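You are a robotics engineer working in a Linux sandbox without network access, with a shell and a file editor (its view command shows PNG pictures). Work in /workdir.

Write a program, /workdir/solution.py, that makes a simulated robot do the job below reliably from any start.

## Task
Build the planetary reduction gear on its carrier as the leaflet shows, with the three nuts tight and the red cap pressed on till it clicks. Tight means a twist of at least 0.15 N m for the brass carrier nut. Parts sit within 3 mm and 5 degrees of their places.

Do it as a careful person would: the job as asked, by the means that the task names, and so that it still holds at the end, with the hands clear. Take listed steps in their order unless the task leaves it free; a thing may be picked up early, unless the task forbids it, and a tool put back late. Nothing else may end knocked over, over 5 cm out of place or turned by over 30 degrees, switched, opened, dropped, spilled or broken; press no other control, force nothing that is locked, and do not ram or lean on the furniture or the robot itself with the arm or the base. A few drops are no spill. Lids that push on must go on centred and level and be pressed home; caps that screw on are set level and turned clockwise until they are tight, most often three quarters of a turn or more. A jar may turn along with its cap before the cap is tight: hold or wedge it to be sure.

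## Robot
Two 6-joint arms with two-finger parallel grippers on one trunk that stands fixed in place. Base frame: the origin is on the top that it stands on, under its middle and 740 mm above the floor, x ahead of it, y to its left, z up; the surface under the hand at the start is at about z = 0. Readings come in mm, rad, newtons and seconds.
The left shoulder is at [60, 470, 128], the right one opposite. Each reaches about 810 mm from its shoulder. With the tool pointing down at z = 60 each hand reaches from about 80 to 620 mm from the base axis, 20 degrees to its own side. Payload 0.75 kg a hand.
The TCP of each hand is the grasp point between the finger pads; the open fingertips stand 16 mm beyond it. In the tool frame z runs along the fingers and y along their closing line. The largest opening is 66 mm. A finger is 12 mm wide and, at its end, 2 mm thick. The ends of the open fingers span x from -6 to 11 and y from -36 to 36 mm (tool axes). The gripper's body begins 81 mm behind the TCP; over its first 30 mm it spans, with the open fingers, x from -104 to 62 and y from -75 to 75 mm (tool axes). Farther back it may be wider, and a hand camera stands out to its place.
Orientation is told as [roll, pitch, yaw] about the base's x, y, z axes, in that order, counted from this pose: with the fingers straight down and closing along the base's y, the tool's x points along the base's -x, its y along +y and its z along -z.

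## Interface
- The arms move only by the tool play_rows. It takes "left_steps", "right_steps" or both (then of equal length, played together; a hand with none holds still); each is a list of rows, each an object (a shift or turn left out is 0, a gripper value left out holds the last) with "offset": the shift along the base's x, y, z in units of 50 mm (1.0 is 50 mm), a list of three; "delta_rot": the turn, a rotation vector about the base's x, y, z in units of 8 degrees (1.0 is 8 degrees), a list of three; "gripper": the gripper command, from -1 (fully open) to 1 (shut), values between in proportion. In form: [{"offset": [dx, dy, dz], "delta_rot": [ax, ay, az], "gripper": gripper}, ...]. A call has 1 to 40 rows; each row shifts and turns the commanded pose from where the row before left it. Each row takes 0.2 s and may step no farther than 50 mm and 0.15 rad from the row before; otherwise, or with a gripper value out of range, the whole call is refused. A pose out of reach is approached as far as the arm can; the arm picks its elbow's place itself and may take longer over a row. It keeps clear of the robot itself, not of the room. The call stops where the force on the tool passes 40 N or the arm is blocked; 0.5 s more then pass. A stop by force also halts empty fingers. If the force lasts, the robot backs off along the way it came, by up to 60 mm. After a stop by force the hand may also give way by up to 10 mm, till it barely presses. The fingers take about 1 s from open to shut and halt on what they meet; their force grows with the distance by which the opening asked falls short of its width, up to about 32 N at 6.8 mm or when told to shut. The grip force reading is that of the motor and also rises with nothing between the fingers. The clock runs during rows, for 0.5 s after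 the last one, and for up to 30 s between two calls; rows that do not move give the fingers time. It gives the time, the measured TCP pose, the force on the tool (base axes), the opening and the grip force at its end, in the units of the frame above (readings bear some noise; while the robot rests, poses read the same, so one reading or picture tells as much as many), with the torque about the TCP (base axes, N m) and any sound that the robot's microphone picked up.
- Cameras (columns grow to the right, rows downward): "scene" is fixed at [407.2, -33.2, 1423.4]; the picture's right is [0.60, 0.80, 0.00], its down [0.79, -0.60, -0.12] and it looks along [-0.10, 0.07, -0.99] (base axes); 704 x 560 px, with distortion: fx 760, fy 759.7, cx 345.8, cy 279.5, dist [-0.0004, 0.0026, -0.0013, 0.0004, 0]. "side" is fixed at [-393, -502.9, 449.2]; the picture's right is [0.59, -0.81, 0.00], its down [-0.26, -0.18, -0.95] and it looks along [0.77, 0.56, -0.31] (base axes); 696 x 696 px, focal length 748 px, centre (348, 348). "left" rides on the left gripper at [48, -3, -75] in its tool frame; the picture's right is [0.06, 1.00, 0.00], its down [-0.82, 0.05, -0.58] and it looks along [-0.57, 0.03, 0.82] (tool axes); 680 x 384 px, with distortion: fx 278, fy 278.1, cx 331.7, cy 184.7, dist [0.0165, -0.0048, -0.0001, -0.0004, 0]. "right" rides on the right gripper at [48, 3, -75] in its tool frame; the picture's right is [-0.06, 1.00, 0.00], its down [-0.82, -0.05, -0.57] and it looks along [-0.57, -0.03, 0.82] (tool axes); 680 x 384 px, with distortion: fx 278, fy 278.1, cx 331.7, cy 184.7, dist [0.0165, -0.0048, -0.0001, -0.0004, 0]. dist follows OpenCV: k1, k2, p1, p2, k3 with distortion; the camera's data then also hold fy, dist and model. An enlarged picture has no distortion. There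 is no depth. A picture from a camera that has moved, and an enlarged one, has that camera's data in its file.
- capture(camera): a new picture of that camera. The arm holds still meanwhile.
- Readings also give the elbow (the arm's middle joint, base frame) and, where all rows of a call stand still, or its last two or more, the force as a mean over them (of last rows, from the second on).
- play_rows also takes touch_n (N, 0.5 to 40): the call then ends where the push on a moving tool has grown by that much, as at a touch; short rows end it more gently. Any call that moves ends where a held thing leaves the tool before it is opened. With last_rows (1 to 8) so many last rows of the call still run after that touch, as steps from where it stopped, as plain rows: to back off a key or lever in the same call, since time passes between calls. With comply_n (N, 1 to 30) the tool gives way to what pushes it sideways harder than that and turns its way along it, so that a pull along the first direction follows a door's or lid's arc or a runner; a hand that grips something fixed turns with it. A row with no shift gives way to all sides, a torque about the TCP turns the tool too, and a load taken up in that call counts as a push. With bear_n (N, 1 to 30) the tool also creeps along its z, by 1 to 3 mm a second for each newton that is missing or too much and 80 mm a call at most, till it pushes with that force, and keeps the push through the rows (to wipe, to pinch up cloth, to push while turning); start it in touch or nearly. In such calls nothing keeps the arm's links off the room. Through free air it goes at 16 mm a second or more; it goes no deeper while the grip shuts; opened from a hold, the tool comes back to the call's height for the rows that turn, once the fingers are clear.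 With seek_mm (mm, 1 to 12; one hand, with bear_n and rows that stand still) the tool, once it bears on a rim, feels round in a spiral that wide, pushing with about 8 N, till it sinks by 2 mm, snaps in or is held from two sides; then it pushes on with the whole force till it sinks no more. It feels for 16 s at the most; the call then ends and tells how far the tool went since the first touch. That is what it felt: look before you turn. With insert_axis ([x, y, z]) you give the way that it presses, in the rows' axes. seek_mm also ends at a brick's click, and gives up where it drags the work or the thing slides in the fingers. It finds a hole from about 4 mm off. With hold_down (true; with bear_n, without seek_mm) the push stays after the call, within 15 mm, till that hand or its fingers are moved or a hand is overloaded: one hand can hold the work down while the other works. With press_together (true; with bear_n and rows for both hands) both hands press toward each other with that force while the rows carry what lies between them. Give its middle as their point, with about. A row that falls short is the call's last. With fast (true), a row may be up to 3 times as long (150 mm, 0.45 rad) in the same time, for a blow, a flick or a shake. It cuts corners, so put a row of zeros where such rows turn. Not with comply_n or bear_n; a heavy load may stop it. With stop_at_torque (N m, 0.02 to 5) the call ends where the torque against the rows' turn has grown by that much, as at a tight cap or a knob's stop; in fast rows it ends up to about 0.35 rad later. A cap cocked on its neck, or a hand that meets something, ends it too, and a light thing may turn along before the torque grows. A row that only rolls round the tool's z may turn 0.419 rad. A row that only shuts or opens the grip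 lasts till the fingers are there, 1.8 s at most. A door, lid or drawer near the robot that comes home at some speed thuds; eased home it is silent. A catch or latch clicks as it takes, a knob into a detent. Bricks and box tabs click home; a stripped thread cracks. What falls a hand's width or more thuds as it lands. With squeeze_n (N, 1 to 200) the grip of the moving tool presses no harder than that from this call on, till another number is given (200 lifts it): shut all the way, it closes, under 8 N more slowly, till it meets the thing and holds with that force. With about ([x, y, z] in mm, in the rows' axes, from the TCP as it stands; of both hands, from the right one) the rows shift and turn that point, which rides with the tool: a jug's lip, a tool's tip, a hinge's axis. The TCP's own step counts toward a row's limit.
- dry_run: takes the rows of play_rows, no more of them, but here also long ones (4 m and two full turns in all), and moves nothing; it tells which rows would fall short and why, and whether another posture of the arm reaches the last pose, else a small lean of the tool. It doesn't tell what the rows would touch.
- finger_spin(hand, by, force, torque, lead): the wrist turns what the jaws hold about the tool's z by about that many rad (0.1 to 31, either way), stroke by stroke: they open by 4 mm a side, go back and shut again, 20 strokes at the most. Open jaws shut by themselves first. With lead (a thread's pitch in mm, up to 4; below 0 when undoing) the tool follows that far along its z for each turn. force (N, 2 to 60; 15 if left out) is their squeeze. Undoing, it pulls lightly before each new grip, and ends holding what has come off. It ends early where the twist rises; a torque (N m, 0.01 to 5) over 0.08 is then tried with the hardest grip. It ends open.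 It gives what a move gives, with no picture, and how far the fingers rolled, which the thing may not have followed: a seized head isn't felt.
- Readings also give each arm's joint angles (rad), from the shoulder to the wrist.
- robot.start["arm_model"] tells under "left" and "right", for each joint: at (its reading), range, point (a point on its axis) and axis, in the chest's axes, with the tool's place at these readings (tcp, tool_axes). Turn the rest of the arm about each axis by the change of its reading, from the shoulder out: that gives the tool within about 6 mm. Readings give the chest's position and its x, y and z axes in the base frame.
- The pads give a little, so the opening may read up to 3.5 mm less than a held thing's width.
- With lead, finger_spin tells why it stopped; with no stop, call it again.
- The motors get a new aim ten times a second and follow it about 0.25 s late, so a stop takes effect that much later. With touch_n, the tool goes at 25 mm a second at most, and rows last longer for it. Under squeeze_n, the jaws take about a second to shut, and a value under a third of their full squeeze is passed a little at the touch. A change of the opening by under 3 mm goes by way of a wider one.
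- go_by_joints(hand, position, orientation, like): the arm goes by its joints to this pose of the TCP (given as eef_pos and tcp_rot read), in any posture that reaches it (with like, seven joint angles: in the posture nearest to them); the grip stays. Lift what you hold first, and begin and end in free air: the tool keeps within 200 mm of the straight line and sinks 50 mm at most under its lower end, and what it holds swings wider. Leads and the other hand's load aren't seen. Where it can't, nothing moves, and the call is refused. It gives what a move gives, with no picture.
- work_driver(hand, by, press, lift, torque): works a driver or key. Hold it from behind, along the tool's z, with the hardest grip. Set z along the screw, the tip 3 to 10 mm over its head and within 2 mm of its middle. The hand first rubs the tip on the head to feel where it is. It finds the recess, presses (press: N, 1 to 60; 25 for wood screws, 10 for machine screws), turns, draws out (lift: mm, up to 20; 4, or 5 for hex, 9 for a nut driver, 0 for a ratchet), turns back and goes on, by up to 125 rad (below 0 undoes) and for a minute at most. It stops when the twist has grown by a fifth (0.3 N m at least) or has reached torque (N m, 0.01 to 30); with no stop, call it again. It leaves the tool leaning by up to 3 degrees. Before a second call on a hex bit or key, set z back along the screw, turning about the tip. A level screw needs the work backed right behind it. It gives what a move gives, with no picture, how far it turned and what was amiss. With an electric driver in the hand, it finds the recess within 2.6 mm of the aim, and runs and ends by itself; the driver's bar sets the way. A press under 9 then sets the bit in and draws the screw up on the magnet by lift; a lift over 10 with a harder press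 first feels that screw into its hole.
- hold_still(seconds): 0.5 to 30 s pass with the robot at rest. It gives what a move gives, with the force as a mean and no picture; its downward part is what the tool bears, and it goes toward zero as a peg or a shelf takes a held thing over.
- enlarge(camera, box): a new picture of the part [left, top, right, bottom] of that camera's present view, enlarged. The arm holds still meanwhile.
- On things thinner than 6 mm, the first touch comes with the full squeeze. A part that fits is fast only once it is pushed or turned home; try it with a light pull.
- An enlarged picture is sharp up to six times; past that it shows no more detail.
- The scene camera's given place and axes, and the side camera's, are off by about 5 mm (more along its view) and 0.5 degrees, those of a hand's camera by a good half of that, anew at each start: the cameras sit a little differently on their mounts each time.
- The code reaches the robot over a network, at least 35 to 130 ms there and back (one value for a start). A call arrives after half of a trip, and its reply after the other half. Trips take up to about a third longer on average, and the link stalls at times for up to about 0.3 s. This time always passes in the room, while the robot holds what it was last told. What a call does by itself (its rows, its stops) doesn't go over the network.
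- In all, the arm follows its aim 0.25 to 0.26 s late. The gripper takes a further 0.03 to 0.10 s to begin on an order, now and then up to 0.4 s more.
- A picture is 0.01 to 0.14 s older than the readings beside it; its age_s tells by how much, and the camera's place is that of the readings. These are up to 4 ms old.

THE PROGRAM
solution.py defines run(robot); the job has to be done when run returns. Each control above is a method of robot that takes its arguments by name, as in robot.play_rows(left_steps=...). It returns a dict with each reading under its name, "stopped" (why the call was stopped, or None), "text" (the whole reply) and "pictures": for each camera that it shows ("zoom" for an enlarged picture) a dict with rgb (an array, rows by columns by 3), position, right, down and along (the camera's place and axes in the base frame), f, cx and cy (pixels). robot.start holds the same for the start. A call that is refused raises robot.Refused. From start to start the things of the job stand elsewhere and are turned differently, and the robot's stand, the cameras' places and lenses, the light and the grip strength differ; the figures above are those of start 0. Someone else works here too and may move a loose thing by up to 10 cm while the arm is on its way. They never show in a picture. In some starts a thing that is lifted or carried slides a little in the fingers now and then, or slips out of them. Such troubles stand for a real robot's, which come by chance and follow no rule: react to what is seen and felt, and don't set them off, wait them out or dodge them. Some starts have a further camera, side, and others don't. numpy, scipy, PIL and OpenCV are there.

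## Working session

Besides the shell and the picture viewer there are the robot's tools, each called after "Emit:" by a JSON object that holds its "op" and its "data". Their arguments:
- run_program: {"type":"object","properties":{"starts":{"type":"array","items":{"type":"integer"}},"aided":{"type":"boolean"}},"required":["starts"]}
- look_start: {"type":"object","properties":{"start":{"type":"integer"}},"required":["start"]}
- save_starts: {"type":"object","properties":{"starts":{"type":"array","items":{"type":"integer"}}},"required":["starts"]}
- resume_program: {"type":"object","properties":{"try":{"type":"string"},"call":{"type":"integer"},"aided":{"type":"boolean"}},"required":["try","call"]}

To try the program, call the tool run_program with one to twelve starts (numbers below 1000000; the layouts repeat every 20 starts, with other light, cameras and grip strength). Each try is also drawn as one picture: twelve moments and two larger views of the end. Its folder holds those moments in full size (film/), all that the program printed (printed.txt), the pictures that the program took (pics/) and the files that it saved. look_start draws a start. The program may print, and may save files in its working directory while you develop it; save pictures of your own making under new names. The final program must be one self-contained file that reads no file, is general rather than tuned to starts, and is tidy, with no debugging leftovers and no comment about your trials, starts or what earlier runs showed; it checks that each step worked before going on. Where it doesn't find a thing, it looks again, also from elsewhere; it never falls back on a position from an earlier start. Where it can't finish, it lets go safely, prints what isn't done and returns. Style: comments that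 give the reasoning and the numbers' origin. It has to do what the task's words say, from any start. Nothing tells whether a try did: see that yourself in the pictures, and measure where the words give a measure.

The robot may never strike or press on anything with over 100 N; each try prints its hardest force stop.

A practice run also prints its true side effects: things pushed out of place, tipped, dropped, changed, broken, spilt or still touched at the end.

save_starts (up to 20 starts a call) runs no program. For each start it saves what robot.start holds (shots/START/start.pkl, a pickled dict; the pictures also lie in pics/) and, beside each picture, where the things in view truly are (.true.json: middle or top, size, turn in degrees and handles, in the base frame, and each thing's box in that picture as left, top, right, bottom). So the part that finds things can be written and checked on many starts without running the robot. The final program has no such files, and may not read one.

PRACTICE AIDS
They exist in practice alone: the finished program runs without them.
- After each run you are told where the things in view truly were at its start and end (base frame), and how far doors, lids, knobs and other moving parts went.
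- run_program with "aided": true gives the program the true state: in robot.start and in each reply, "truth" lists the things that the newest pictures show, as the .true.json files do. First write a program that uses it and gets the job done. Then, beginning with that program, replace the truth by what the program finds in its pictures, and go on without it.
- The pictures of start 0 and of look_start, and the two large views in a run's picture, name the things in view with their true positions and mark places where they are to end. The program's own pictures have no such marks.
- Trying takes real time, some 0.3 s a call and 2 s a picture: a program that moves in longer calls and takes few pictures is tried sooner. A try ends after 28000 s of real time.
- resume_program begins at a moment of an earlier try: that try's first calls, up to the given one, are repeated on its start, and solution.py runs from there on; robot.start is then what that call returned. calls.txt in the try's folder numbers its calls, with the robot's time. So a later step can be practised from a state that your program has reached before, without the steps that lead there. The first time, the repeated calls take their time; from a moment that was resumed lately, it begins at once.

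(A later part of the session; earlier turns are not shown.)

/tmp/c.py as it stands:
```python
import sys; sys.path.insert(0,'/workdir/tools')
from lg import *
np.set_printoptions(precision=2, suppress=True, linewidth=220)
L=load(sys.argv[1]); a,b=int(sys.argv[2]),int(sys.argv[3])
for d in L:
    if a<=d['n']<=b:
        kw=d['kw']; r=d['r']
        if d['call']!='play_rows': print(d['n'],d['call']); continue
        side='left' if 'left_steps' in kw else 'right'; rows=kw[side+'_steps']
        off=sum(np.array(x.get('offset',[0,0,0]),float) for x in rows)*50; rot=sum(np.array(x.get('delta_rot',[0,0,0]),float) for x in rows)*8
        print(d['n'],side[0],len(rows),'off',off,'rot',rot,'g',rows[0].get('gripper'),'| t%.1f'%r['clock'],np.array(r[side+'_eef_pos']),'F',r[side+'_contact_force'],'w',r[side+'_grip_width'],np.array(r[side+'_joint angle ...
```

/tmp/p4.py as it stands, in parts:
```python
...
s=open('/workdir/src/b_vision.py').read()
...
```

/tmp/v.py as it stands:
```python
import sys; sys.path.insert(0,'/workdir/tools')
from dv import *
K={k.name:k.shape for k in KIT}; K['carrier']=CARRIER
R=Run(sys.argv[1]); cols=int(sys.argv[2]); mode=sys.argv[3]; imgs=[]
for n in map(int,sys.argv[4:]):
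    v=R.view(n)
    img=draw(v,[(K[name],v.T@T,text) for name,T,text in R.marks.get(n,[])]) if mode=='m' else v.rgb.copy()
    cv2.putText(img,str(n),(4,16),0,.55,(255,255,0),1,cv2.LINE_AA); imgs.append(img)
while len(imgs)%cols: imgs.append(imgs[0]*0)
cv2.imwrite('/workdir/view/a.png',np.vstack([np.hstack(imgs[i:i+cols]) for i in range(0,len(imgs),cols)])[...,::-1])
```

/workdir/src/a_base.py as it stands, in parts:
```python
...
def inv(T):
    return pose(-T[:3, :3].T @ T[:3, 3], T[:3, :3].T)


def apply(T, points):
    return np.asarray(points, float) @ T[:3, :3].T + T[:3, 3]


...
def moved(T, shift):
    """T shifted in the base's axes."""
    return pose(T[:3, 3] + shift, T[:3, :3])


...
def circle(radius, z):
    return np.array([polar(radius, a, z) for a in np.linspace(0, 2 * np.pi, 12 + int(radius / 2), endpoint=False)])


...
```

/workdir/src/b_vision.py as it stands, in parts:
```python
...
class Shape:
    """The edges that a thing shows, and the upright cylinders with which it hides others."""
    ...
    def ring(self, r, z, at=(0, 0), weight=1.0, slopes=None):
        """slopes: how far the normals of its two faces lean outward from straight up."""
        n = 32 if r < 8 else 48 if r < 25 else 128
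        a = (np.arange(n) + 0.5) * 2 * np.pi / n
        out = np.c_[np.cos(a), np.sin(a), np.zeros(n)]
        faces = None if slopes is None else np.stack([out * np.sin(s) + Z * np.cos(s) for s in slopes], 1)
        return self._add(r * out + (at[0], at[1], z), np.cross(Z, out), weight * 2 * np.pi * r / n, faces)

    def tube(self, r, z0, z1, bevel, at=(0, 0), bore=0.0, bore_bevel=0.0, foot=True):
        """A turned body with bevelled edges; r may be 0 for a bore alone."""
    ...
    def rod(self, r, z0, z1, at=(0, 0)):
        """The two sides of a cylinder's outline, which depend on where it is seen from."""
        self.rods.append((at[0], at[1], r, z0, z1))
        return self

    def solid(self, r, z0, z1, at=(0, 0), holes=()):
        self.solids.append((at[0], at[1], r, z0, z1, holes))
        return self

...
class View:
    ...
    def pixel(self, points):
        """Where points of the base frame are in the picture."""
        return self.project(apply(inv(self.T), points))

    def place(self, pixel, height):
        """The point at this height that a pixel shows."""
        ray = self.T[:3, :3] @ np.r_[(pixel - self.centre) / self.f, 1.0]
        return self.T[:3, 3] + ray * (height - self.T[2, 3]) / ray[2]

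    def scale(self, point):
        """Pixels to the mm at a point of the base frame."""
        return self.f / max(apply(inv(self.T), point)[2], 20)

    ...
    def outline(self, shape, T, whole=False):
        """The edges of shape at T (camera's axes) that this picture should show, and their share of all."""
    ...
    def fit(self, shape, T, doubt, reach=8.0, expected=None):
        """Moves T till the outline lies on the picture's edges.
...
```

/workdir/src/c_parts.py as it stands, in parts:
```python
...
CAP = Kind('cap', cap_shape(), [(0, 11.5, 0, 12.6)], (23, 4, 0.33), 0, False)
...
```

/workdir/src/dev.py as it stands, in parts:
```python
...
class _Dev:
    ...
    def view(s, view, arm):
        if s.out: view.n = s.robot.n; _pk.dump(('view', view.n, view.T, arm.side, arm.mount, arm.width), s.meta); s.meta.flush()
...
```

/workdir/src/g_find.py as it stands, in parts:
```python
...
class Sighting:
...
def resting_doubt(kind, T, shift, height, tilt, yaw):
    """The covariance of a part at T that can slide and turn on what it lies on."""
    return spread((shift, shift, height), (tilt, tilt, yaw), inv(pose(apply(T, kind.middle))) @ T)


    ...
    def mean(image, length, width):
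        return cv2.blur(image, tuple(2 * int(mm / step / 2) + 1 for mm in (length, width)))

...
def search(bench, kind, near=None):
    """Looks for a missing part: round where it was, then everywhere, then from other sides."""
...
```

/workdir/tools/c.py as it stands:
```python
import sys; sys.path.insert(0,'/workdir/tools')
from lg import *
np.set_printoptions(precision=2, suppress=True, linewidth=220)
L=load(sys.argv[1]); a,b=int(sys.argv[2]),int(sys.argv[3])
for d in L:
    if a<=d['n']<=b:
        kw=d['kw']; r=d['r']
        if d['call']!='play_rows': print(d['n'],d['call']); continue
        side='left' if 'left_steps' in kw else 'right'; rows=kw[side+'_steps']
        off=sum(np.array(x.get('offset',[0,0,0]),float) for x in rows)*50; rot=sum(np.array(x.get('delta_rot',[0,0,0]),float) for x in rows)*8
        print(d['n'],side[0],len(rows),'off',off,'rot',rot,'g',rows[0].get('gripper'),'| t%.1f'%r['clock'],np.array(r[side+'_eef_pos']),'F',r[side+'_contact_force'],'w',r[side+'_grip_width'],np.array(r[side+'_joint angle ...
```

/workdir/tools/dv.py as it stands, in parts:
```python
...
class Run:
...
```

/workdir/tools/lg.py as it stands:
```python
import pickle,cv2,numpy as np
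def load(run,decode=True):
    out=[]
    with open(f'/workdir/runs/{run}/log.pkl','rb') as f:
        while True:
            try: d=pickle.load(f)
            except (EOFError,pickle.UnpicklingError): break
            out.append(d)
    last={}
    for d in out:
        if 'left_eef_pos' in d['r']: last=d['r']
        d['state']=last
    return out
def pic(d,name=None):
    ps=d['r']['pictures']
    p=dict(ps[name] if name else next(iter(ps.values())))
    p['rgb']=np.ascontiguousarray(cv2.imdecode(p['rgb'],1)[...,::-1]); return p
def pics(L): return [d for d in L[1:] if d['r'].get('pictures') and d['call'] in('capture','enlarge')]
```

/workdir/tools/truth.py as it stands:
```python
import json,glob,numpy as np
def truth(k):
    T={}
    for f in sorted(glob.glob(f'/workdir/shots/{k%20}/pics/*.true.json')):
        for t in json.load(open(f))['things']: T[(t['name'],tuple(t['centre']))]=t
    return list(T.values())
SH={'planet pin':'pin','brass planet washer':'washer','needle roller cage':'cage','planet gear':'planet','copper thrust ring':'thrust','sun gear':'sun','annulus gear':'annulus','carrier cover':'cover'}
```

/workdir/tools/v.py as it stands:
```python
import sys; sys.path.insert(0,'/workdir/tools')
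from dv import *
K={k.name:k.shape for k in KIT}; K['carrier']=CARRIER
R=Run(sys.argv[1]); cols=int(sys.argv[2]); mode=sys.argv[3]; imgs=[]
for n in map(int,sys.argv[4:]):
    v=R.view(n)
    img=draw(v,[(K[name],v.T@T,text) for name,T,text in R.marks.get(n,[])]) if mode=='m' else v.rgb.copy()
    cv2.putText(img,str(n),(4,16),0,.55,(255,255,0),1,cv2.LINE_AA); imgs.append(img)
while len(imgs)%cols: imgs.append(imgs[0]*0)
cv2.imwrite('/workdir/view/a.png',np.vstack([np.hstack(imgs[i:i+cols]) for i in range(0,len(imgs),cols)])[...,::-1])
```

```bash
cd /workdir; grep -B12 -A22 "did not close" runs/017_start56/out.txt | cut -c1-170 | grep -v "dry ok"; grep -B14 -A8 "did not get to" runs/017_start56/out.txt | cut -c1-170
```

```text
460   stage -1.2 0 [-0.53 -0.12  1.51]
461   hold v461 planet 0.72 0.52 0.62 [ 0.12  0.02  0.08  0.15 -0.33 -0.09]
461   home True [ 0.62  0.07  0.38  0.11 -0.24 -0.22]
465   carrier v465 0.84 0.52 [ 0.06 -0.03  0.18  0.03  0.01  0.11]
465   gear sun 0.83 0.54 [-0.06  0.04  0.22 -0.21  0.14 -0.27]
465 confirm v465 planet 0.57 0.95 1 [ 0.9   0.45  1.82  0.69  0.05 -0.33]
465 ==== step 12 planet clock 737.0 wall 1794 cpu 234
465 plan planet 6.4 [164.51 226.01  14.85] left
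468 identify v468 planet [164.1 225.6  16.2] t30 q0.61 s0.72 w5.7 | planet [163.6 227.3  12.1] t21 q0.22 s0.27 w-0.5
468 grasp left planet 0.32 53.6 tilt 15.06 slant -18.0 [-1.38  0.18  2.14  0.31  0.9   1.82]
471   settle [-0.11  0.24  0.06]
472   shut 0.0 [ 0.5   0.33 -0.53]
472 SETBACK the fingers did not close on the planet
475 plan planet 6.38 [164.15 225.61  16.2 ] left
477 identify v477 planet [155.  223.5  19.1] t37 q0.12 s0.18 w-1.9 | planet [157.9 224.4  14.8] t27 q0.08 s0.13 w-2.6
477 identify v477 pin [158.3 238.8   5.9] t90 q0.15 s0.29 w-1.1 | planet [155.  223.5  19.1] t37 q0.12 s0.18 w-1.9
477 SETBACK the planet is no longer where it was
484 enter v482 planet [136.4 280.3   8. ] t0 q0.87 s0.90 w9.0
485 plan planet 6.49 [136.39 280.26   7.96] left
487 identify v487 planet [137.  281.    8.1] t0 q0.89 s0.92 w11.2
488 grasp left planet 0.33 53.6 tilt 9.11 slant 9.0 [-1.07  0.07  2.29 -0.13  0.89 -0.67]
491   settle [-0.82  0.47 -0.7 ]
492   shut 38.6 [-1.13  0.57 -0.8 ]
494 insert left planet tilt 9.28 [-1.13  0.29  1.71  0.03  0.97  2.83] [ 0.25 -0.55  0.96]
495   hold v495 planet 0.82 0.69 0.75 [-0.04  0.04  0.05 -0.21  0.   -0.06]
496   carrier v496 0.75 0.45 [ 0.43  0.72  0.14  0.09 -0.14  0.1 ]
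496   gear sun 0.85 0.65 [ 0.09 -0.03  0.12 -0.24  0.04 -0.22]
496   gear planet 0.0 0.0 [  0.    -0.     0.     0.    -0.   -11.19]
497   settle [ 0.02 -0.33  0.75]
498   stage 19.0 0 [ 0.01 -0.55  0.75]
499   stage 12.5 0 [0.11 0.02 0.24]
500   stage 5.65 0 [ 0.41 -0.5   0.39]
501   stage -1.2 0 [ 0.58 -0.43  2.13]
660 plan nut 8.35 [ 207.36 -306.15   11.17] right
663 identify v663 nut [ 207.8 -306.1    9.5] t0 q0.64 s0.70 w4.8 | nut [ 208.4 -308.8    9.8] t90 q0.18 s0.23 w-0.8
664   dry ok
664 grasp right nut 0.54 34 tilt 0.3 slant -0.0 [ 0.84  0.02  2.32 -0.01  0.79 -1.12]
667   settle [-0.16  0.47 -0.53]
668   shut 17.9 [-0.66 -0.14 -1.12]
671   hold v671 nut 0.46 0.23 0.34 [ 0.3  -0.58 -0.02 -1.43  0.03  1.16]
673 set down right [337.55 -19.71  12.  ] [-0.  0.  1.] 0 [-0.61 -0.42  0.16]
676 plan nut 5.54 [336.94 -20.13  22.  ] left
679 identify v679 nut [337.9 -18.9  22.2] t0 q0.60 s0.64 w4.4 | nut [337.1 -15.9  23.5] t99 q0.21 s0.33 w-0.5
679 grasp left nut 0.54 34 tilt 0.61 slant 0.0 [-1.05  1.06  0.64 -0.01  1.43 -0.11]
682   settle [1.46 1.46 0.5 ]
683   settle [ 2.26  1.56 -1.28]
684   settle [ 2.55  2.45 -1.5 ] gave up
684 SETBACK the hand did not get to its place
687 plan nut 5.59 [337.89 -18.9   22.22] left
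689 identify v689 nut [337.9 -19.5  22.1] t0 q0.60 s0.67 w4.3 | nut [337.8 -17.8  22.4] t91 q0.22 s0.36 w-0.4
689 grasp left nut 0.47 34 tilt 0.45 slant 0.0 [-1.05  1.05  0.67 -0.01  1.4  -2.21]
692   settle [1.53 0.39 0.69]
693   settle [ 1.23  1.38 -1.08]
694   settle [ 2.12  0.98 -0.6 ] gave up
695   shut 17.9 [ 2.02  0.68 -1.61]
697 insert left nut tilt 0.08 [-1.18  0.45  1.42 -0.    1.26 -2.07] [ 1.75  0.42 -0.39]
```

```bash
cd /workdir; grep -B14 -A14 "has turned in" runs/017_start54/out.txt | cut -c1-170 | grep -v "dry ok"; echo;  grep -B12 -A32 "is under" runs/017_start41/out.txt | cut -c1-170 | grep -v "dry ok"
```

```text
134 grasp right pin 0.29 26 tilt 18.0 slant -18.0 [ 0.64  0.93  0.92 -0.09  0.99  0.2 ]
137   settle [ 0.39 -1.64 -1.66]
138   settle [ 0.3  -0.33 -1.35]
139   shut 10.5 [ 0.03 -0.01 -1.7 ]
142   hold v142 pin 0.85 0.71 0.78 [ 0.09  0.04 -0.21  0.13 -0.47  0.  ]
144 set down right [152.96  49.88   0.  ] [ 0. -0.  1.] 0 [ 1.27 -1.17 -0.17]
147 plan pin 1.67 [154.23  48.71  18.  ] left
150 identify v150 pin [154.6  47.9  17.1] t0 q0.55 s0.69 w3.2 | pin [152.8  46.9   6.5] t88 q0.12 s0.22 w-1.4
150 grasp left pin 0.03 26 tilt 0.55 slant 0.0 [-1.36  0.58  1.5   0.02  1.06 -2.08]
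153   settle [ 0.65 -0.47  0.15]
154   shut 10.5 [ 0.34 -0.38 -0.35]
156 insert left pin tilt 0.12 [-0.93  0.38  1.61  0.04  1.15 -0.43] [ 1.62 -0.58  0.66]
157   hold v157 pin 0.51 0.41 0.36 [-5.88 -2.33 -3.35 -5.88 16.43  0.17]
158   carrier v158 0.61 0.4 [ 0.14 -0.41  0.18 -0.02  0.    0.02]
158 SETBACK the pin has turned in the fingers
160 insert left pin tilt 17.64 [-0.8   0.24  1.82 -0.27  0.9   1.1 ] [ 1.22  0.28 -0.21]
161   hold v161 pin 0.59 0.41 0.4 [  5.     2.3    5.31   6.49 -16.87  -0.18]
162   carrier v162 0.6 0.49 [ 0.03 -0.44  0.61  0.01 -0.1  -0.09]
162 SETBACK the pin has turned in the fingers
164 insert left pin tilt 0.69 [-0.93  0.37  1.62  0.02  1.15 -0.41] [-0.57  0.09  0.35]
165   hold v165 pin 0.67 0.5 0.58 [-0.01 -0.05 -0.03  0.07 -0.03 -0.  ]
166   carrier v166 0.61 0.4 [-0.13 -0.32  0.19 -0.   -0.01 -0.  ]
167   settle [-0.9   1.05 -1.59]
168   settle [0.42 0.07 0.32]
169   stage 6.5 0 [ 0.49 -0.1   0.72]
170   stage -1.2 0 [0.33 0.14 1.28]
174   carrier v174 0.62 0.42 [-0.25  0.04  0.07 -0.01  0.13  0.02]
174 confirm v174 pin 0.73 0.77 1 [ 0.22 -0.06  0.26 -0.47 -0.05  0.  ]
174 ==== step 2 pin clock 321.4 wall 971 cpu 186
174 plan pin 7.14 [210.51 133.25   5.76] left
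177 identify v177 pin [210.4 132.7   5.8] t90 q0.65 s0.42 w4.4 | pin [213.8 129.7  17.1] t0 q0.09 s0.18 w-1.6
177 grasp left pin 2.02 26 tilt 36.06 slant -54.0 [-1.41  0.27  2.26  1.35  0.41  1.21]
180   settle [-0.33 -0.34  0.57]

446   carrier v446 0.75 0.72 [-0.13 -0.02  0.02  0.01 -0.02  0.06]
446   gear sun 0.77 0.93 [ 0.11 -0.15  0.04 -0.1   0.08  0.03]
446   gear planet 0.93 0.96 [ 0.11  0.    0.02 -0.02 -0.01 -0.04]
446   gear planet 0.85 0.83 [ 0.02  0.11  0.08  0.01  0.02 -0.03]
446   gear planet 0.91 0.87 [-0.02  0.08  0.03  0.02 -0.    0.04]
446 plan annulus 8.37 [386.88 398.21  22.37] left
448 identify v448 annulus [386.9 398.3  21.8] t0 q0.78 s0.83 w13.1
448 grasp left annulus 0.22 23.2 tilt 0.17 slant -0.0 [-0.29  0.48  1.67 -0.    0.94  1.83]
451   settle [-0.25 -0.13  0.09]
452   shut 8.5 [-0.95 -0.66 -0.76]
455   hold v455 annulus 0.72 0.6 0.63 [ 0.37  0.96  2.28  1.93  1.01 -0.58]
457 set down left [427.24 243.68  12.  ] [0. 0. 1.] 0 [2.17 1.1  3.22]
457 SETBACK something is under the annulus
460   hold v460 annulus 0.73 0.56 0.63 [-0.27  0.22  0.75  0.67  0.88 -0.26]
462 set down left [427.24 243.68  12.  ] [-0.  0.  1.] 0 [-0.44 -0.75  1.33]
465 plan annulus 8.44 [426.8  242.93  21.5 ] left
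467 identify v467 annulus [426.4 242.5  21.6] t0 q0.80 s0.85 w13.6
467 grasp left annulus 0.27 23.2 tilt 0.41 slant -0.0 [-0.65  0.44  1.73 -0.    0.92 -2.2 ]
470   settle [ 0.34  0.49 -0.92]
471   shut 8.6 [ 0.27  0.62 -1.63]
475   hold v475 annulus 0.65 0.47 0.52 [ 0.88  2.13  2.59  1.67  1.61 -1.56]
477 set down left [127.24  83.68   0.  ] [ 0. -0.  1.] 0 [ 1.63 -0.4   2.13]
480 plan annulus 8.34 [128.87  83.28   9.5 ] left
482 identify v482 annulus [128.8  83.4   8.7] t0 q0.74 s0.79 w12.5
482 grasp left annulus 0.35 23.2 tilt 8.86 slant 9.0 [-1.23  0.52  1.67 -0.08  1.05 -0.4 ]
485   settle [-0.18 -0.82 -0.  ]
486   shut 9.4 [ 0.02 -0.62 -0.51]
488 insert left annulus tilt 9.13 [-1.13  0.77  0.99  0.16  1.29  1.74] [ 1.92 -1.57  2.89]
489   hold v489 annulus 0.8 0.68 0.73 [ 0.43 -0.16 -0.68 -0.38 -0.55  0.2 ]
490   carrier v490 0.73 0.36 [-0.09  0.15  0.06  0.03 -0.04  0.05]
490   gear sun 0.79 0.69 [-0.25  0.29  0.06  0.17  0.31 -0.07]
490   gear planet 0.95 0.54 [-0.16 -0.1   0.04  0.02 -0.02  0.03]
490   gear planet 0.77 0.42 [-0.31 -0.2  -0.03  0.09 -0.01  0.08]
490   gear planet 0.0 0.0 [ -0.    -0.    -0.     0.     0.   -11.19]
491   settle [-0.48 -2.35  3.01]
492   settle [ 0.17 -0.65  2.29]
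493   settle [ 0.34 -0.15  2.91]
494   settle [-0.71 -0.55  2.46] gave up
495   stage 15.5 0 [-0.38 -1.35  3.53]
497   stage 15.5 2 [ 0.3  -1.75  2.57]
499   stage 15.5 3 [-0.45  1.04 -1.44]
500   stage 7.15 0 [0.5  0.15 1.17]
501   stage -1.2 0 [0.89 0.76 2.8 ]
502   hold v502 annulus 0.83 0.72 0.77 [ 0.25 -0.28 -0.21 -0.25 -0.63  0.27]
502   home True [-0.77  0.19  1.01  0.15 -0.76  0.32]
```

```bash
cd /workdir; grep -B12 -A22 "left the tool" runs/017_start41/out.txt | cut -c1-170 | grep -v "dry ok"; python tools/v.py 017_start54 3 m 157 161 165; cp view/a.png view/b.png; python tools/v.py 017_start59 3 r 706 710 742; python -c "
import cv2,numpy as np
cv2.imwrite('view/a.png',np.vstack([cv2.imread('view/b.png'),cv2.imread('view/a.png')]))"
```

```text
620 identify v620 nut [ 189.2 -192.6    9.3] t0 q0.72 s0.77 w5.8 | nut [ 189.9 -193.5   10.6] t91 q0.22 s0.31 w-0.4
620 grasp right nut 0.11 34 tilt 0.52 slant -0.0 [ 1.12  0.28  2.01 -0.01  0.89  1.21]
623   settle [-0.78 -1.56 -0.76]
624   settle [-0.38  0.64 -1.62]
625   shut 18.0 [-0.48 -0.26 -2.34]
628   hold v628 nut 0.69 0.53 0.6 [-0.54 -0.02  0.89  0.2   0.37  0.83]
630 set down right [167.24   3.68   0.  ] [0. 0. 1.] 0 [ 0.73 -0.08  0.48]
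633 plan nut 5.65 [167.97   3.6   10.  ] left
636 identify v636 nut [168.4   3.5   8.9] t0 q0.74 s0.78 w6.1 | nut [165.3   3.2  10.2] t91 q0.25 s0.35 w-0.0
636 grasp left nut 0.12 34 tilt 0.27 slant 0.0 [-1.35  0.75  1.26 -0.01  1.09 -1.36]
639   settle [0.45 0.34 0.24]
640   shut 18.0 [ 0.85  0.95 -2.39]
642 STOPPED stopped in row 1 (left hand): the held thing left the tool; the commanded pose is now the measured one
642 SETBACK stopped in row 1 (left hand): the held thing left the tool; the commanded pose is now the measured one
645 tight route 3.62
649 doubtful v649 nut [167.5   5.6  10.5] t0 q0.56 s0.61 w3.6
651 identify v651 nut [167.2   5.5  11.5] t0 q0.51 s0.58 w3.3 | washer [165.8   4.4   5.6] t34 q0.28 s0.32 w0.5
651 enter v651 nut [167.2   5.5  11.5] t0 q0.51 s0.58 w3.3
651 plan nut 5.63 [167.18   5.48  11.53] left
651 tight route 7.96
653 identify v653 nut [166.2   5.1   9. ] t0 q0.75 s0.79 w6.2 | nut [164.6   5.1   8.2] t179 q0.22 s0.27 w-0.4
653 grasp left nut 0.12 34 tilt 0.17 slant -0.0 [-1.36  0.74  1.27 -0.01  1.08 -1.39]
656   settle [ 0.63 -0.36 -0.68]
657   shut 18.1 [ 0.63  0.64 -1.73]
659 insert left nut tilt 0.56 [-1.09  0.51  1.31 -0.01  1.28 -2.07] [ 0.09 -0.12  2.29]
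660   hold v660 nut 0.63 0.46 0.54 [ 0.29  0.4   0.47  0.84 -0.58 -0.14]
661   carrier v661 0.68 0.1 [-0.13  0.1   0.06  0.02  0.02 -0.03]
662   settle [-0.37  0.33 -0.18]
663   stage 2.9 0 [-0.2   0.41 -0.95]
664   stage -1.2 0 [-0.2  -0.09  1.74]
666   stroke 35.98 4.8 False [0.01, 0.09, 0.1] 18.1 [-0.49  0.58 23.46]
670   carrier v670 0.59 0.18 [-0.05  0.13  0.49  0.   -0.06  0.07]
670 confirm v670 nut 0.73 1.0 1 [ 0.05 -0.1  -0.15 -0.26 -0.13  0.11]
672   settle [ 0.01  0.67 -0.86]
673   stroke 35.03 5.24 False [-0.02, 0.0, 0.07] 18.0 [-1.04  0.46 25.91]
675   settle [0.92 1.39 0.21]
```

View /workdir/view/a.png

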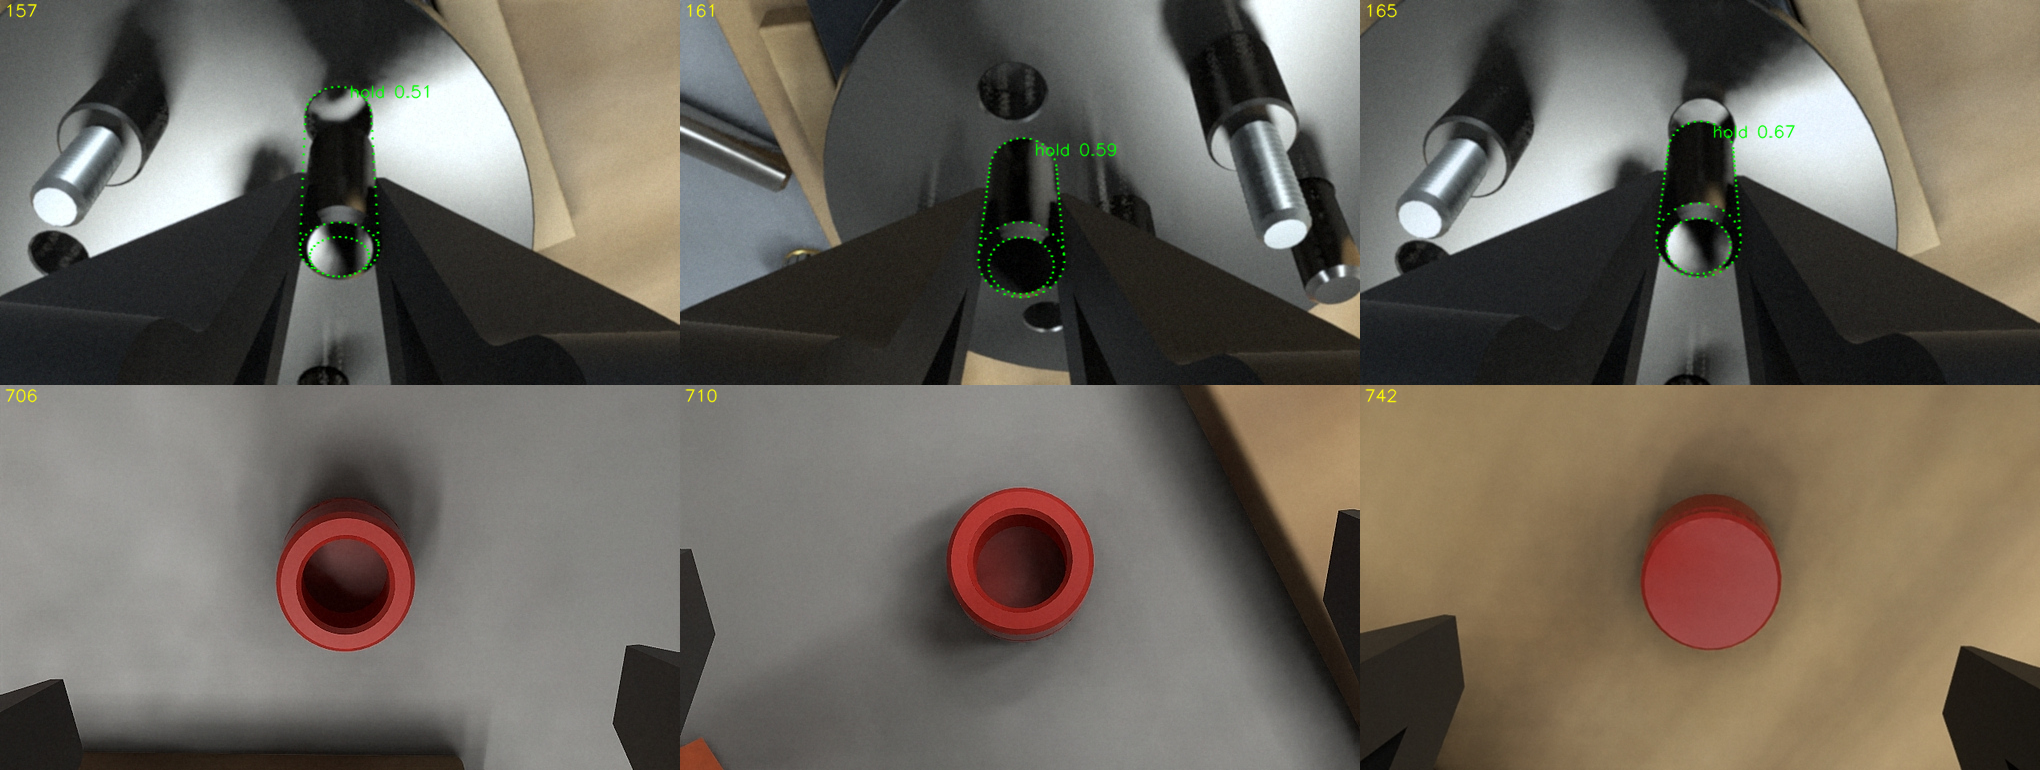

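```bash
cd /workdir; cat > /tmp/st.py <<'E'
import re,glob,sys,numpy as np
np.set_printoptions(precision=2,suppress=True,linewidth=200)
seqs=[]
for f in sorted(glob.glob('/workdir/runs/%s_*/out.txt'%sys.argv[1])):
    cur=[];last=''
    for l in open(f):
        if '  settle' in l:
            n=int(l.split()[0])
            if cur and n!=prev+1: seqs.append((f,last0,cur)); cur=[]
            if not cur: last0=last
            cur.append(np.array([float(x) for x in re.search(r'\[(.*)\]',l).group(1).split()])); prev=n
        else:
            if cur: seqs.append((f,last0,cur)); cur=[]
            if re.search(' grasp | insert |stroke',l): last=l.split()[1]+' '+(l.split()[2] if 'stroke' not in l else '')
for kind in sorted({s[1] for s in seqs}):
    S=[s[2] for s in seqs if s[1]==kind]; print(kind,len(S))
    for k in range(4):
        m=np.array([s[k] for s in S if len(s)>k])
        if len(m): print('   try',k,len(m),'xy med/90/max',np.percentile(np.hypot(m[:,0],m[:,1]),[50,90,100]),'z mean/sd',m[:,2].mean().round(2),m[:,2].std().round(2))
    m=np.array([s[-1] for s in S]); print('   final xy',np.percentile(np.hypot(m[:,0],m[:,1]),[50,90,100]))
E
python /tmp/st.py 017; for f in runs/017_*/out.txt; do echo $f $(grep -E "step|set down" $f | awk '/step/{printf " %s",substr($5,1,3)} /set down/{printf "%s",toupper(substr($4,1,1))}'); done
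```

```text
grasp left 159
   try 0 159 xy med/90/max [0.56 1.38 2.68] z mean/sd -0.11 0.98
   try 1 31 xy med/90/max [1.16 1.97 2.75] z mean/sd -0.28 0.84
   try 2 15 xy med/90/max [1.52 2.48 3.54] z mean/sd -0.5 1.71
   final xy [0.54 1.1  3.54]
grasp right 51
   try 0 51 xy med/90/max [0.57 1.35 1.74] z mean/sd -0.03 0.7
   try 1 8 xy med/90/max [1.01 1.71 1.76] z mean/sd -0.69 0.89
   try 2 3 xy med/90/max [1.25 1.31 1.32] z mean/sd 0.28 0.47
   final xy [0.54 0.95 1.32]
insert left 153
   try 0 153 xy med/90/max [0.7  1.42 3.26] z mean/sd 0.17 1.07
   try 1 89 xy med/90/max [0.9  1.66 3.34] z mean/sd 0.22 0.76
   try 2 65 xy med/90/max [0.84 1.52 2.72] z mean/sd -0.0 1.02
   try 3 44 xy med/90/max [0.88 1.56 2.98] z mean/sd -0.19 1.03
   final xy [0.5  1.03 2.98]
insert right 15
   try 0 15 xy med/90/max [0.6  1.37 2.08] z mean/sd -0.21 0.86
   try 1 7 xy med/90/max [0.68 1.67 2.11] z mean/sd -0.78 1.21
   try 2 5 xy med/90/max [0.68 1.36 1.78] z mean/sd -1.57 1.83
   try 3 3 xy med/90/max [1.08 1.23 1.27] z mean/sd -0.42 0.48
   final xy [0.44 1.19 1.41]
stroke  199
   try 0 199 xy med/90/max [0.78 1.5  3.93] z mean/sd 0.11 1.11
   try 1 46 xy med/90/max [0.75 1.5  2.41] z mean/sd -0.36 0.95
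   try 2 10 xy med/90/max [0.86 1.41 1.76] z mean/sd -0.46 0.92
   final xy [0.67 1.14 1.76]
runs/017_start41/out.txt pin pinR pinRR thr was was was cag cag cag sun pla pla pla annLLL covR nutR nutR nutR capR
runs/017_start45/out.txt pin pin pin thr was was was cag cag cag sun pla pla pla ann cov nutR nutR nutR cap
runs/017_start47/out.txt pin pin pin thr was was was cag cag cag sun pla pla pla ann cov nut nutR nutRR cap
runs/017_start51/out.txt pinR pinR pinL thr was was was cag cag cagL sun pla pla pla ann cov nutR nutR nutRR capR
runs/017_start54/out.txt pin pinR pinL thr was was was cag cag cag sun pla pla pla ann cov nutR nutR nutR capR
runs/017_start56/out.txt pin pin pin thr was was was cag cag cag sun pla pla pla ann cov nutR nutR nutR cap
runs/017_start59/out.txt pinR pinR pinL thr was was was cag cag cag sun pla pla pla ann covR nutR nutR nutR capRL
runs/017_start84/out.txt pin pin pin thr was was was cag cag cag sun pla pla pla ann cov nutR nutR nutRL cap
```

```bash
cd /workdir; cat >> /tmp/st.py <<'E'
for k in range(3):
    P=np.array([(s[2][k],s[2][k+1]) for s in seqs if len(s[2])>k+1])
    a,b=P[:,0],P[:,1]
    print(k,len(P),'slope xy %.2f z %.2f'%((a[:,:2]*b[:,:2]).sum()/(a[:,:2]**2).sum(),(a[:,2]*b[:,2]).sum()/(a[:,2]**2).sum()),'rms next xy %.2f z %.2f'%(np.sqrt((b[:,:2]**2).sum(1).mean()),b[:,2].std()))
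    big=np.hypot(a[:,0],a[:,1])>1.5; print('   big',big.sum(),'slope %.2f'%((a[big,:2]*b[big,:2]).sum()/(a[big,:2]**2).sum()))
for s in seqs:
    if len(s[2])>2 and np.hypot(*s[2][-1][:2])>1.8: print(s[0][-12:-8],s[1],*s[2])
E
python /tmp/st.py 017 | tail -22
```

```text
   try 2 5 xy med/90/max [0.68 1.36 1.78] z mean/sd -1.57 1.83
   try 3 3 xy med/90/max [1.08 1.23 1.27] z mean/sd -0.42 0.48
   final xy [0.44 1.19 1.41]
stroke  199
   try 0 199 xy med/90/max [0.78 1.5  3.93] z mean/sd 0.11 1.11
   try 1 46 xy med/90/max [0.75 1.5  2.41] z mean/sd -0.36 0.95
   try 2 10 xy med/90/max [0.86 1.41 1.76] z mean/sd -0.46 0.92
   final xy [0.67 1.14 1.76]
0 181 slope xy 0.34 z 0.20 rms next xy 1.15 z 0.91
   big 53 slope 0.37
1 98 slope xy 0.34 z 0.39 rms next xy 1.22 z 1.25
   big 28 slope 0.39
2 47 slope xy 0.27 z 0.48 rms next xy 1.12 z 1.01
   big 11 slope 0.12
rt41 grasp left [-1.35  1.57 -3.05] [ 0.51 -1.39  0.55] [ 2.17 -0.89  1.6 ]
rt51 insert left [-2.08 -1.64  0.68] [-1.79 -2.82  1.59] [-0.88 -1.92  2.09] [-2.17 -2.04  0.38]
rt54 insert left [ 0.85  0.51 -0.8 ] [0.56 0.68 0.85] [-0.14  0.78 -0.36] [ 0.86  1.98 -1.26]
rt56 insert left [-2.05 -1.91  2.23] [-1.83 -1.41  1.04] [-0.45 -1.12  0.73] [-1.35 -1.71  1.73]
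rt56 grasp left [1.46 1.46 0.5 ] [ 2.26  1.56 -1.28] [ 2.55  2.45 -1.5 ]
rt56 grasp left [1.53 0.39 0.69] [ 1.23  1.38 -1.08] [ 2.12  0.98 -0.6 ]
rt56 grasp left [ 0.89  1.09 -1.08] [ 1.89  1.69 -0.47] [ 2.28  1.19 -0.67]
rt84 grasp left [1.32 0.1  0.8 ] [1.03 0.71 0.19] [ 1.8  -0.49  1.09]
```

```bash
cd /workdir; grep -B5 -A6 "STOPPED.*left the tool" runs/01[345]*/out.txt | cut -c1-190; grep -h "SETBACK" runs/01[345]*/out.txt; python tools/c.py 017_start41 640 645 | cut -c1-400
```

```text
runs/013_start0/out.txt-155 plan pin 4.23 [ 499.58 -156.55   17.82] right
runs/013_start0/out.txt-158 identify v158 pin [ 499.7 -157.1   18. ] t1 q0.62 s0.69 w3.8 | pin [ 490.8 -168.     5.9] t89 q0.12 s0.22 w-1.3
runs/013_start0/out.txt-158 grasp right pin 0.27 26 tilt 10.15 slant 9.0 [ 0.68  0.83  1.08 -0.15  1.1  -2.26]
runs/013_start0/out.txt-161   settle [-0.77 -0.07 -0.01]
runs/013_start0/out.txt-162   shut 10.7 [-0.46  0.73 -0.71]
runs/013_start0/out.txt:164 STOPPED stopped in row 3 (right hand): the held thing left the tool; the commanded pose is now the measured one
runs/013_start0/out.txt-164 SETBACK stopped in row 3 (right hand): the held thing left the tool; the commanded pose is now the measured one
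runs/013_start0/out.txt-171 enter v169 pin [ 499.2 -155.9   17.8] t0 q0.68 s0.75 w4.1
runs/013_start0/out.txt-171 plan pin 4.24 [ 499.18 -155.88   17.83] right
runs/013_start0/out.txt-173 identify v173 pin [ 499.6 -155.9   17.9] t0 q0.51 s0.67 w2.8 | pin [ 503.7 -154.2    6.3] t92 q0.23 s0.30 w-0.3
runs/013_start0/out.txt-173 identify v173 pin [ 499.6 -155.9   17.9] t0 q0.51 s0.67 w2.8 | nut [ 508.1 -156.2   10.9] t90 q0.23 s0.46 w-0.2
runs/013_start0/out.txt-173 grasp right pin 0.19 26 tilt 8.97 slant -9.0 [ 0.64  0.84  1.06 -0.04  1.08  0.2 ]
--
runs/013_start4/out.txt-876   nut v876 0.63 [20.49 35.72 29.32]
runs/013_start4/out.txt-880 STOPPED stopped in row 12 (left hand): the torque grew by the amount asked; the commanded pose is now the measured one
runs/013_start4/out.txt-880   stroke 0.77 0.0 True 1.01 [0.11, 0.05, -0.34] 19.4 [274.26 110.41  89.22]
runs/013_start4/out.txt-884   nut v884 0.55 [20.41 35.99 28.79]
runs/013_start4/out.txt-886   settle [-0.27 -1.13  0.08]
runs/013_start4/out.txt:889 STOPPED stopped in row 21 (left hand): the held thing left the tool; the commanded pose is now the measured one
runs/013_start4/out.txt-889 SETBACK stopped in row 21 (left hand): the held thing left the tool; the commanded pose is now the measured one
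runs/013_start4/out.txt-895   nut v895 0.61 [20.53 35.67 29.03]
runs/013_start4/out.txt-897   settle [-0.58 -0.32  0.46]
runs/013_start4/out.txt:900 STOPPED stopped in row 27 (left hand): the held thing left the tool; the commanded pose is now the measured one
runs/013_start4/out.txt-900 SETBACK stopped in row 27 (left hand): the held thing left the tool; the commanded pose is now the measured one
runs/013_start4/out.txt-906   nut v906 0.57 [20.57 35.5  28.89]
runs/013_start4/out.txt-908   settle [ 0.58 -0.18  0.32]
runs/013_start4/out.txt:911 STOPPED stopped in row 18 (left hand): the held thing left the tool; the commanded pose is now the measured one
runs/013_start4/out.txt-911 SETBACK stopped in row 18 (left hand): the held thing left the tool; the commanded pose is now the measured one
runs/013_start4/out.txt-912 ==== end clock 1583.8 wall 3697 cpu 220
164 SETBACK stopped in row 3 (right hand): the held thing left the tool; the commanded pose is now the measured one
306 SETBACK the cage lies otherwise than it seemed
346 SETBACK the cage is no longer where it was
871 SETBACK the cap has stuck on its way down
116 SETBACK the pin is no longer where it was
437 SETBACK the hand did not get to its place
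467 SETBACK the hand did not get to its place
474 SETBACK the hand did not get to its place
819 SETBACK the cap has stuck on its way down
824 SETBACK the cap is no longer where it was
292 SETBACK the hand did not get to its place
375 SETBACK the hand did not get to its place
385 SETBACK the hand did not get to its place
567 SETBACK the fingers did not close on the planet
593 SETBACK the planet is no longer where it was
689 SETBACK the hand did not get to its place
850 SETBACK the hand did not get to its place
860 SETBACK the hand did not get to its place
870 SETBACK the hand did not get to its place
889 SETBACK stopped in row 21 (left hand): the held thing left the tool; the commanded pose is now the measured one
900 SETBACK stopped in row 27 (left hand): the held thing left the tool; the commanded pose is now the measured one
911 SETBACK stopped in row 18 (left hand): the held thing left the tool; the commanded pose is now the measured one
640 l 1 off [0. 0. 0.] rot [0. 0. 0.] g 1.0 | t1221.3 [163.3  -6.8  22.1] F [0.6, 0.4, 2.4] w 18.0 [1354.  555. 1464.    9. 1079. 1361.]
641 l 5 off [ 2.02 -4.77 30.1 ] rot [-2.11 -0.68 -0.11] g None | t1222.8 [163.2  -7.   37. ] F [0.2, -0.1, -3.5] w 0.0 [1354.  531. 1450.    9. 1112. 1361.]
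642 l 16 off [105.05  86.27  72.99] rot [ 0.15  3.09 56.21] g None | t1223.8 [162.9  -7.8  37.9] F [0.9, -4.2, 0.0] w 0.0 [1354.  531. 1450.   10. 1110. 1361.]
643 l 2 off [0. 0. 0.] rot [0. 0. 0.] g None | t1224.8 [162.8  -7.7  37.9] F [0.5, -3.3, 0.8] w 0.0 [1354.  531. 1450.   10. 1108. 1361.]
644 l 1 off [0. 0. 0.] rot [0. 0. 0.] g 0.8181818181818181 | t1225.7 [163.8  -8.1  37.7] F [-0.3, -2.7, 0.6] w 6.0 [1354.  531. 1450.    7. 1107. 1361.]
645 l 6 off [ 3.65 -0.94 40.71] rot [-1.15 -0.42 -0.04] g None | t1227.5 [165.2  -6.9  66. ] F [1.0, -1.4, -3.5] w 6.0 [1351.  497. 1405.    9. 1194. 1354.]
```

```bash
cd /workdir; python - <<'E'
import re,glob,numpy as np
for f in sorted(glob.glob('runs/01[357]_*/out.txt')):
    for l in open(f):
        if '  hold' in l:
            v=np.array([float(x) for x in re.search(r'\[(.*)\]',l).group(1).split()])
            if np.linalg.norm(v[:3])>3.5 or np.hypot(v[3],v[4])>5: print(f[5:-8],l.strip())
E
```

```text
013_start0 412   hold v412 planet 0.69 0.57 3 [ 0.07  0.03 -3.65  0.16  0.09  0.13]
013_start0 477   hold v477 annulus 0.78 0.53 3 [ 1.12 -0.29 -3.31  1.25  0.51 -3.59]
013_start0 882   hold v882 cap 0.66 0.41 1 [ 2.29 -1.7  -5.17  0.08 -2.56 -0.  ]
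013_start13 151   hold v151 pin 0.67 0.44 1 [ 3.07  0.9   2.21  0.92 -4.18  0.01]
013_start13 806   hold v806 cap 0.51 0.02 5 [ 6.11  0.95 -4.91 -3.33  3.58  0.09]
013_start17 179   hold v179 pin 0.64 0.44 1 [-3.48  0.63  2.45  0.99  3.49 -0.01]
013_start17 192   hold v192 pin 0.73 0.6 1 [ 4.14 -0.66 -2.18 -1.09 -4.2   0.08]
013_start17 462   hold v462 cover 0.78 0.74 3 [ 2.52 -1.44 -3.76 -0.58 -0.51 -7.21]
013_start4 344   hold v344 pin 0.67 0.52 1 [-3.46 -0.7   2.8  -0.54  4.55 -0.01]
013_start4 355   hold v355 pin 0.82 0.75 3 [  6.97   2.48  -0.35   4.26 -11.62   0.19]
015_start12 147   hold v147 pin 0.72 0.45 0.55 [ 2.03  2.71  2.03  2.76 -2.66  0.04]
017_start41 163   hold v163 pin 0.74 0.65 0.66 [ 3.48  0.06 -0.53 -0.03 -2.9  -0.01]
017_start41 386   hold v386 planet 0.67 0.55 0.55 [ 0.01 -0.04 -5.31  0.35  0.26  0.15]
017_start54 157   hold v157 pin 0.51 0.41 0.36 [-5.88 -2.33 -3.35 -5.88 16.43  0.17]
017_start54 161   hold v161 pin 0.59 0.41 0.4 [  5.     2.3    5.31   6.49 -16.87  -0.18]
017_start54 413   hold v413 planet 0.61 0.48 0.47 [-0.14  0.32 -6.04  0.65  0.12 -0.04]
017_start56 833   hold v833 cap 0.67 0.55 0.55 [-0.9  -0.58  4.59 -0.94 -4.18 -0.  ]
017_start59 735   hold v735 cap 0.66 0.5 0.5 [ 1.93 -0.42 -6.05  0.72 -7.93  0.13]
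017_start84 702   hold v702 cap 0.71 0.57 0.59 [-0.39 -0.53  4.27  1.69 -3.08  0.02]
```

```bash
cd /workdir; for s in 56 84; do sed -n '/step 19/,$p' runs/017_start$s/out.txt | cut -c1-150 | grep -v settle; done; python tools/v.py 017_start56 1 m 833; cp view/a.png /tmp/p1.png; python tools/v.py 017_start84 1 m 702; cp view/a.png /tmp/p2.png;  python tools/v.py 017_start59 1 m 735; cp view/a.png /tmp/p3.png; python tools/v.py 017_start59 1 m 749; cp view/a.png /tmp/p4.png; python -c "
import cv2,numpy as np
I=[cv2.resize(cv2.imread('/tmp/p%d.png'%k)[40:344,170:510],None,fx=1.5,fy=1.5,interpolation=cv2.INTER_CUBIC) for k in (1,2,3,4)]
cv2.imwrite('view/a.png',np.hstack(I))"
```

```text
823 ==== step 19 cap clock 1448.0 wall 3244 cpu 285
823 plan cap 4.94 [ 390.06 -222.55   17.43] right
826 identify v826 cap [ 390.9 -222.9   13.8] t0 q0.49 s0.58 w2.7 | cap [ 389.6 -228.3   23. ] t89 q0.10 s0.15 w-1.4
826 identify v826 cap [ 390.9 -222.9   13.8] t0 q0.49 s0.58 w2.7 | cap [ 389.6 -228.3   23. ] t89 q0.10 s0.15 w-1.4
826 grasp right cap 3.21 37 tilt 9.23 slant 9.0 [0.64 0.67 1.4  0.01 1.22 0.11]
830   shut 21.8 [ 0.2  -0.62  0.89]
832 insert right cap tilt 8.79 [1.21 0.98 0.52 0.04 1.49 2.8 ] [-0.74  1.75  1.73]
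833   hold v833 cap 0.67 0.55 0.55 [-0.9  -0.58  4.59 -0.94 -4.18 -0.  ]
834   carrier v834 0.7 0.05 [-0.02 -0.36  0.76  0.01  0.02  0.01]
836   stage 4.5 0 [-0.37 -0.57 -1.61]
837   stage -1.2 0 [0.04 0.22 1.28]
841   carrier v841 0.28 0.16 [ 0.1  -0.71  0.53  0.    0.    0.04]
841 confirm v841 cap 0.87 1.0 1 [ 1.15  0.39  0.22  1.47 -3.44  0.  ]
847   press 8 [ 0.32  0.63 -0.11] [3.8, -5.5, 6.3] 
848 SOUND heard: snap
848   press 14 [ 0.72 -0.07 -1.3 ] [0.9, 0.6, 15.5] snap
851 ==== end clock 1502.4 wall 3340 cpu 288
692 ==== step 19 cap clock 1360.5 wall 3054 cpu 214
692 plan cap 4.73 [ 418.78 -268.78   17.77] right
695 identify v695 cap [ 419.3 -268.6   14.3] t0 q0.62 s0.68 w4.0 | cap [ 413.1 -271.1   22.1] t87 q0.16 s0.19 w-1.0
695 grasp right cap 2.91 37 tilt 9.61 slant 9.0 [0.51 0.66 1.41 0.02 1.18 0.08]
699   shut 21.7 [ 2.29 -3.73  0.66]
701 insert right cap tilt 8.89 [1.22 0.95 0.57 0.05 1.43 2.76] [-0.88  1.53  1.08]
702   hold v702 cap 0.71 0.57 0.59 [-0.39 -0.53  4.27  1.69 -3.08  0.02]
703   carrier v703 0.84 0.02 [-0.34 -0.04  0.45  0.   -0.   -0.  ]
705   stage 4.5 0 [0.07 0.37 2.7 ]
707   stage 4.5 2 [-0.38 -0.52 -0.56]
708   stage -1.2 0 [0.15 0.18 1.29]
712   carrier v712 0.23 0.15 [-0.3  -0.24  0.56  0.   -0.   -0.  ]
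712 confirm v712 cap 0.89 1.0 1 [ 0.63  0.3   0.47  2.18 -2.33 -0.01]
720 SOUND heard: snap
720   press 8 [-0.37 -0.17 -0.72] [-1.9, 5.1, 10.3] snap
723 ==== end clock 1424.5 wall 3185 cpu 216
```

View /workdir/view/a.png

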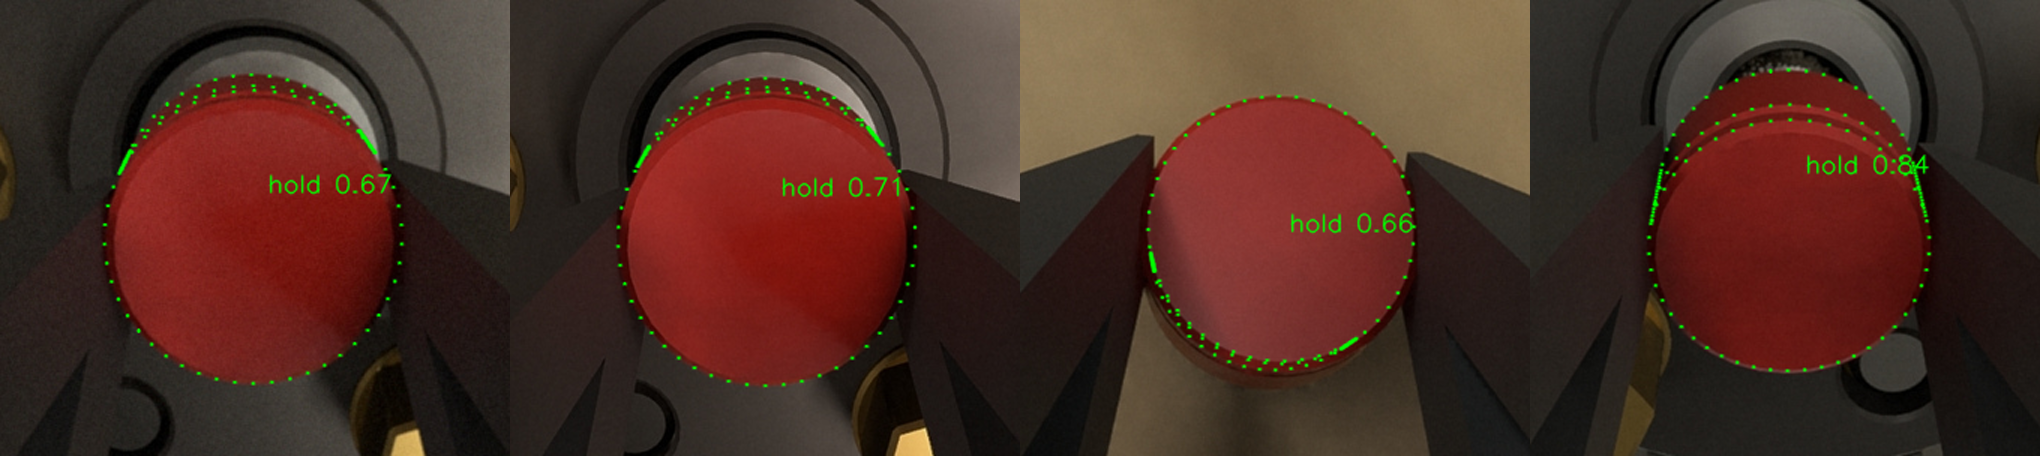

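```bash
cd /workdir; cat > /tmp/a5.py <<'E'
exec(open('/tmp/s2.py').read().split("if __name__")[0])
def cap2():
    shape = Shape().tube(11.5, 8.7, 12.6, 0.7).ring(11.5, 0.7, slopes=(np.pi / 2, 2.4)).ring(10.8, 0, slopes=(2.4, np.pi))
    shape.ring(8.0, 0, slopes=(np.pi, np.pi)).ring(7.1, 0.8, slopes=(np.pi, np.pi))
    return shape.rod(11.5, 0.7, 8.7).solid(11.5, 0.7, 8.7,holes=[(0,0,7.1)])
S=cap2(); imgs=[]
for name,n,z in (('017_start59',706,6.3),('017_start59',710,6.3),('017_start59',725,11.5),('017_start59',742,18.3),('017_start56',826,18.3),('017_start84',695,18.3)):
    R=Run(name); v=R.view(n); T=v.T@R.marks[n][0][1]; m=apply(T,CAP.middle); T=moved(T,v.place(v.pixel(m),z)-m)
    f=v.fit(S,inv(v.T)@T,resting_doubt(CAP,T,3,1,.01,.15),4); T=v.T@f.T; p=apply(T,CAP.middle); print(n,f.score,f.quality,p,T[:3,2])
    k=640/(32*v.scale(p)); c=v.pixel(p); M=np.array([[k,0,320-k*c[0]],[0,k,320-k*c[1]]])
    im=cv2.warpAffine(v.rgb,M,(640,640),flags=cv2.INTER_CUBIC); im=np.uint8(255*(im/255.)**.7)
    for q in v.outline(S,f.T,True)[2]: cv2.circle(im,tuple((M@np.r_[q,1]).round().astype(int)),1,(0,255,0),-1)
    imgs.append(im)
cv2.imwrite('view/a.png',np.vstack([np.hstack(imgs[:3]),np.hstack(imgs[3:])])[...,::-1])
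E
python /tmp/a5.py
```

```text
706 0.6977172163319798 0.6512802742885946 [ 251.19 -328.59    5.97] [ 0.    0.01 -1.  ]
710 0.6650061982855914 0.638231311905427 [ 250.34 -327.63    6.85] [-0.01  0.01 -1.  ]
725 0.6451456135109483 0.6036943443771119 [151.94 -61.3    8.53] [-0.49  0.87  0.08]
742 0.7889263890969306 0.7282969496991503 [331.26 220.89  18.72] [-0.    0.01  1.  ]
826 0.48624756736568725 0.4567001733255053 [ 390.12 -223.51   17.25] [-0.  0.  1.]
695 0.6150318726967702 0.5554364702351566 [ 418.38 -269.19   17.95] [-0. -0.  1.]
```

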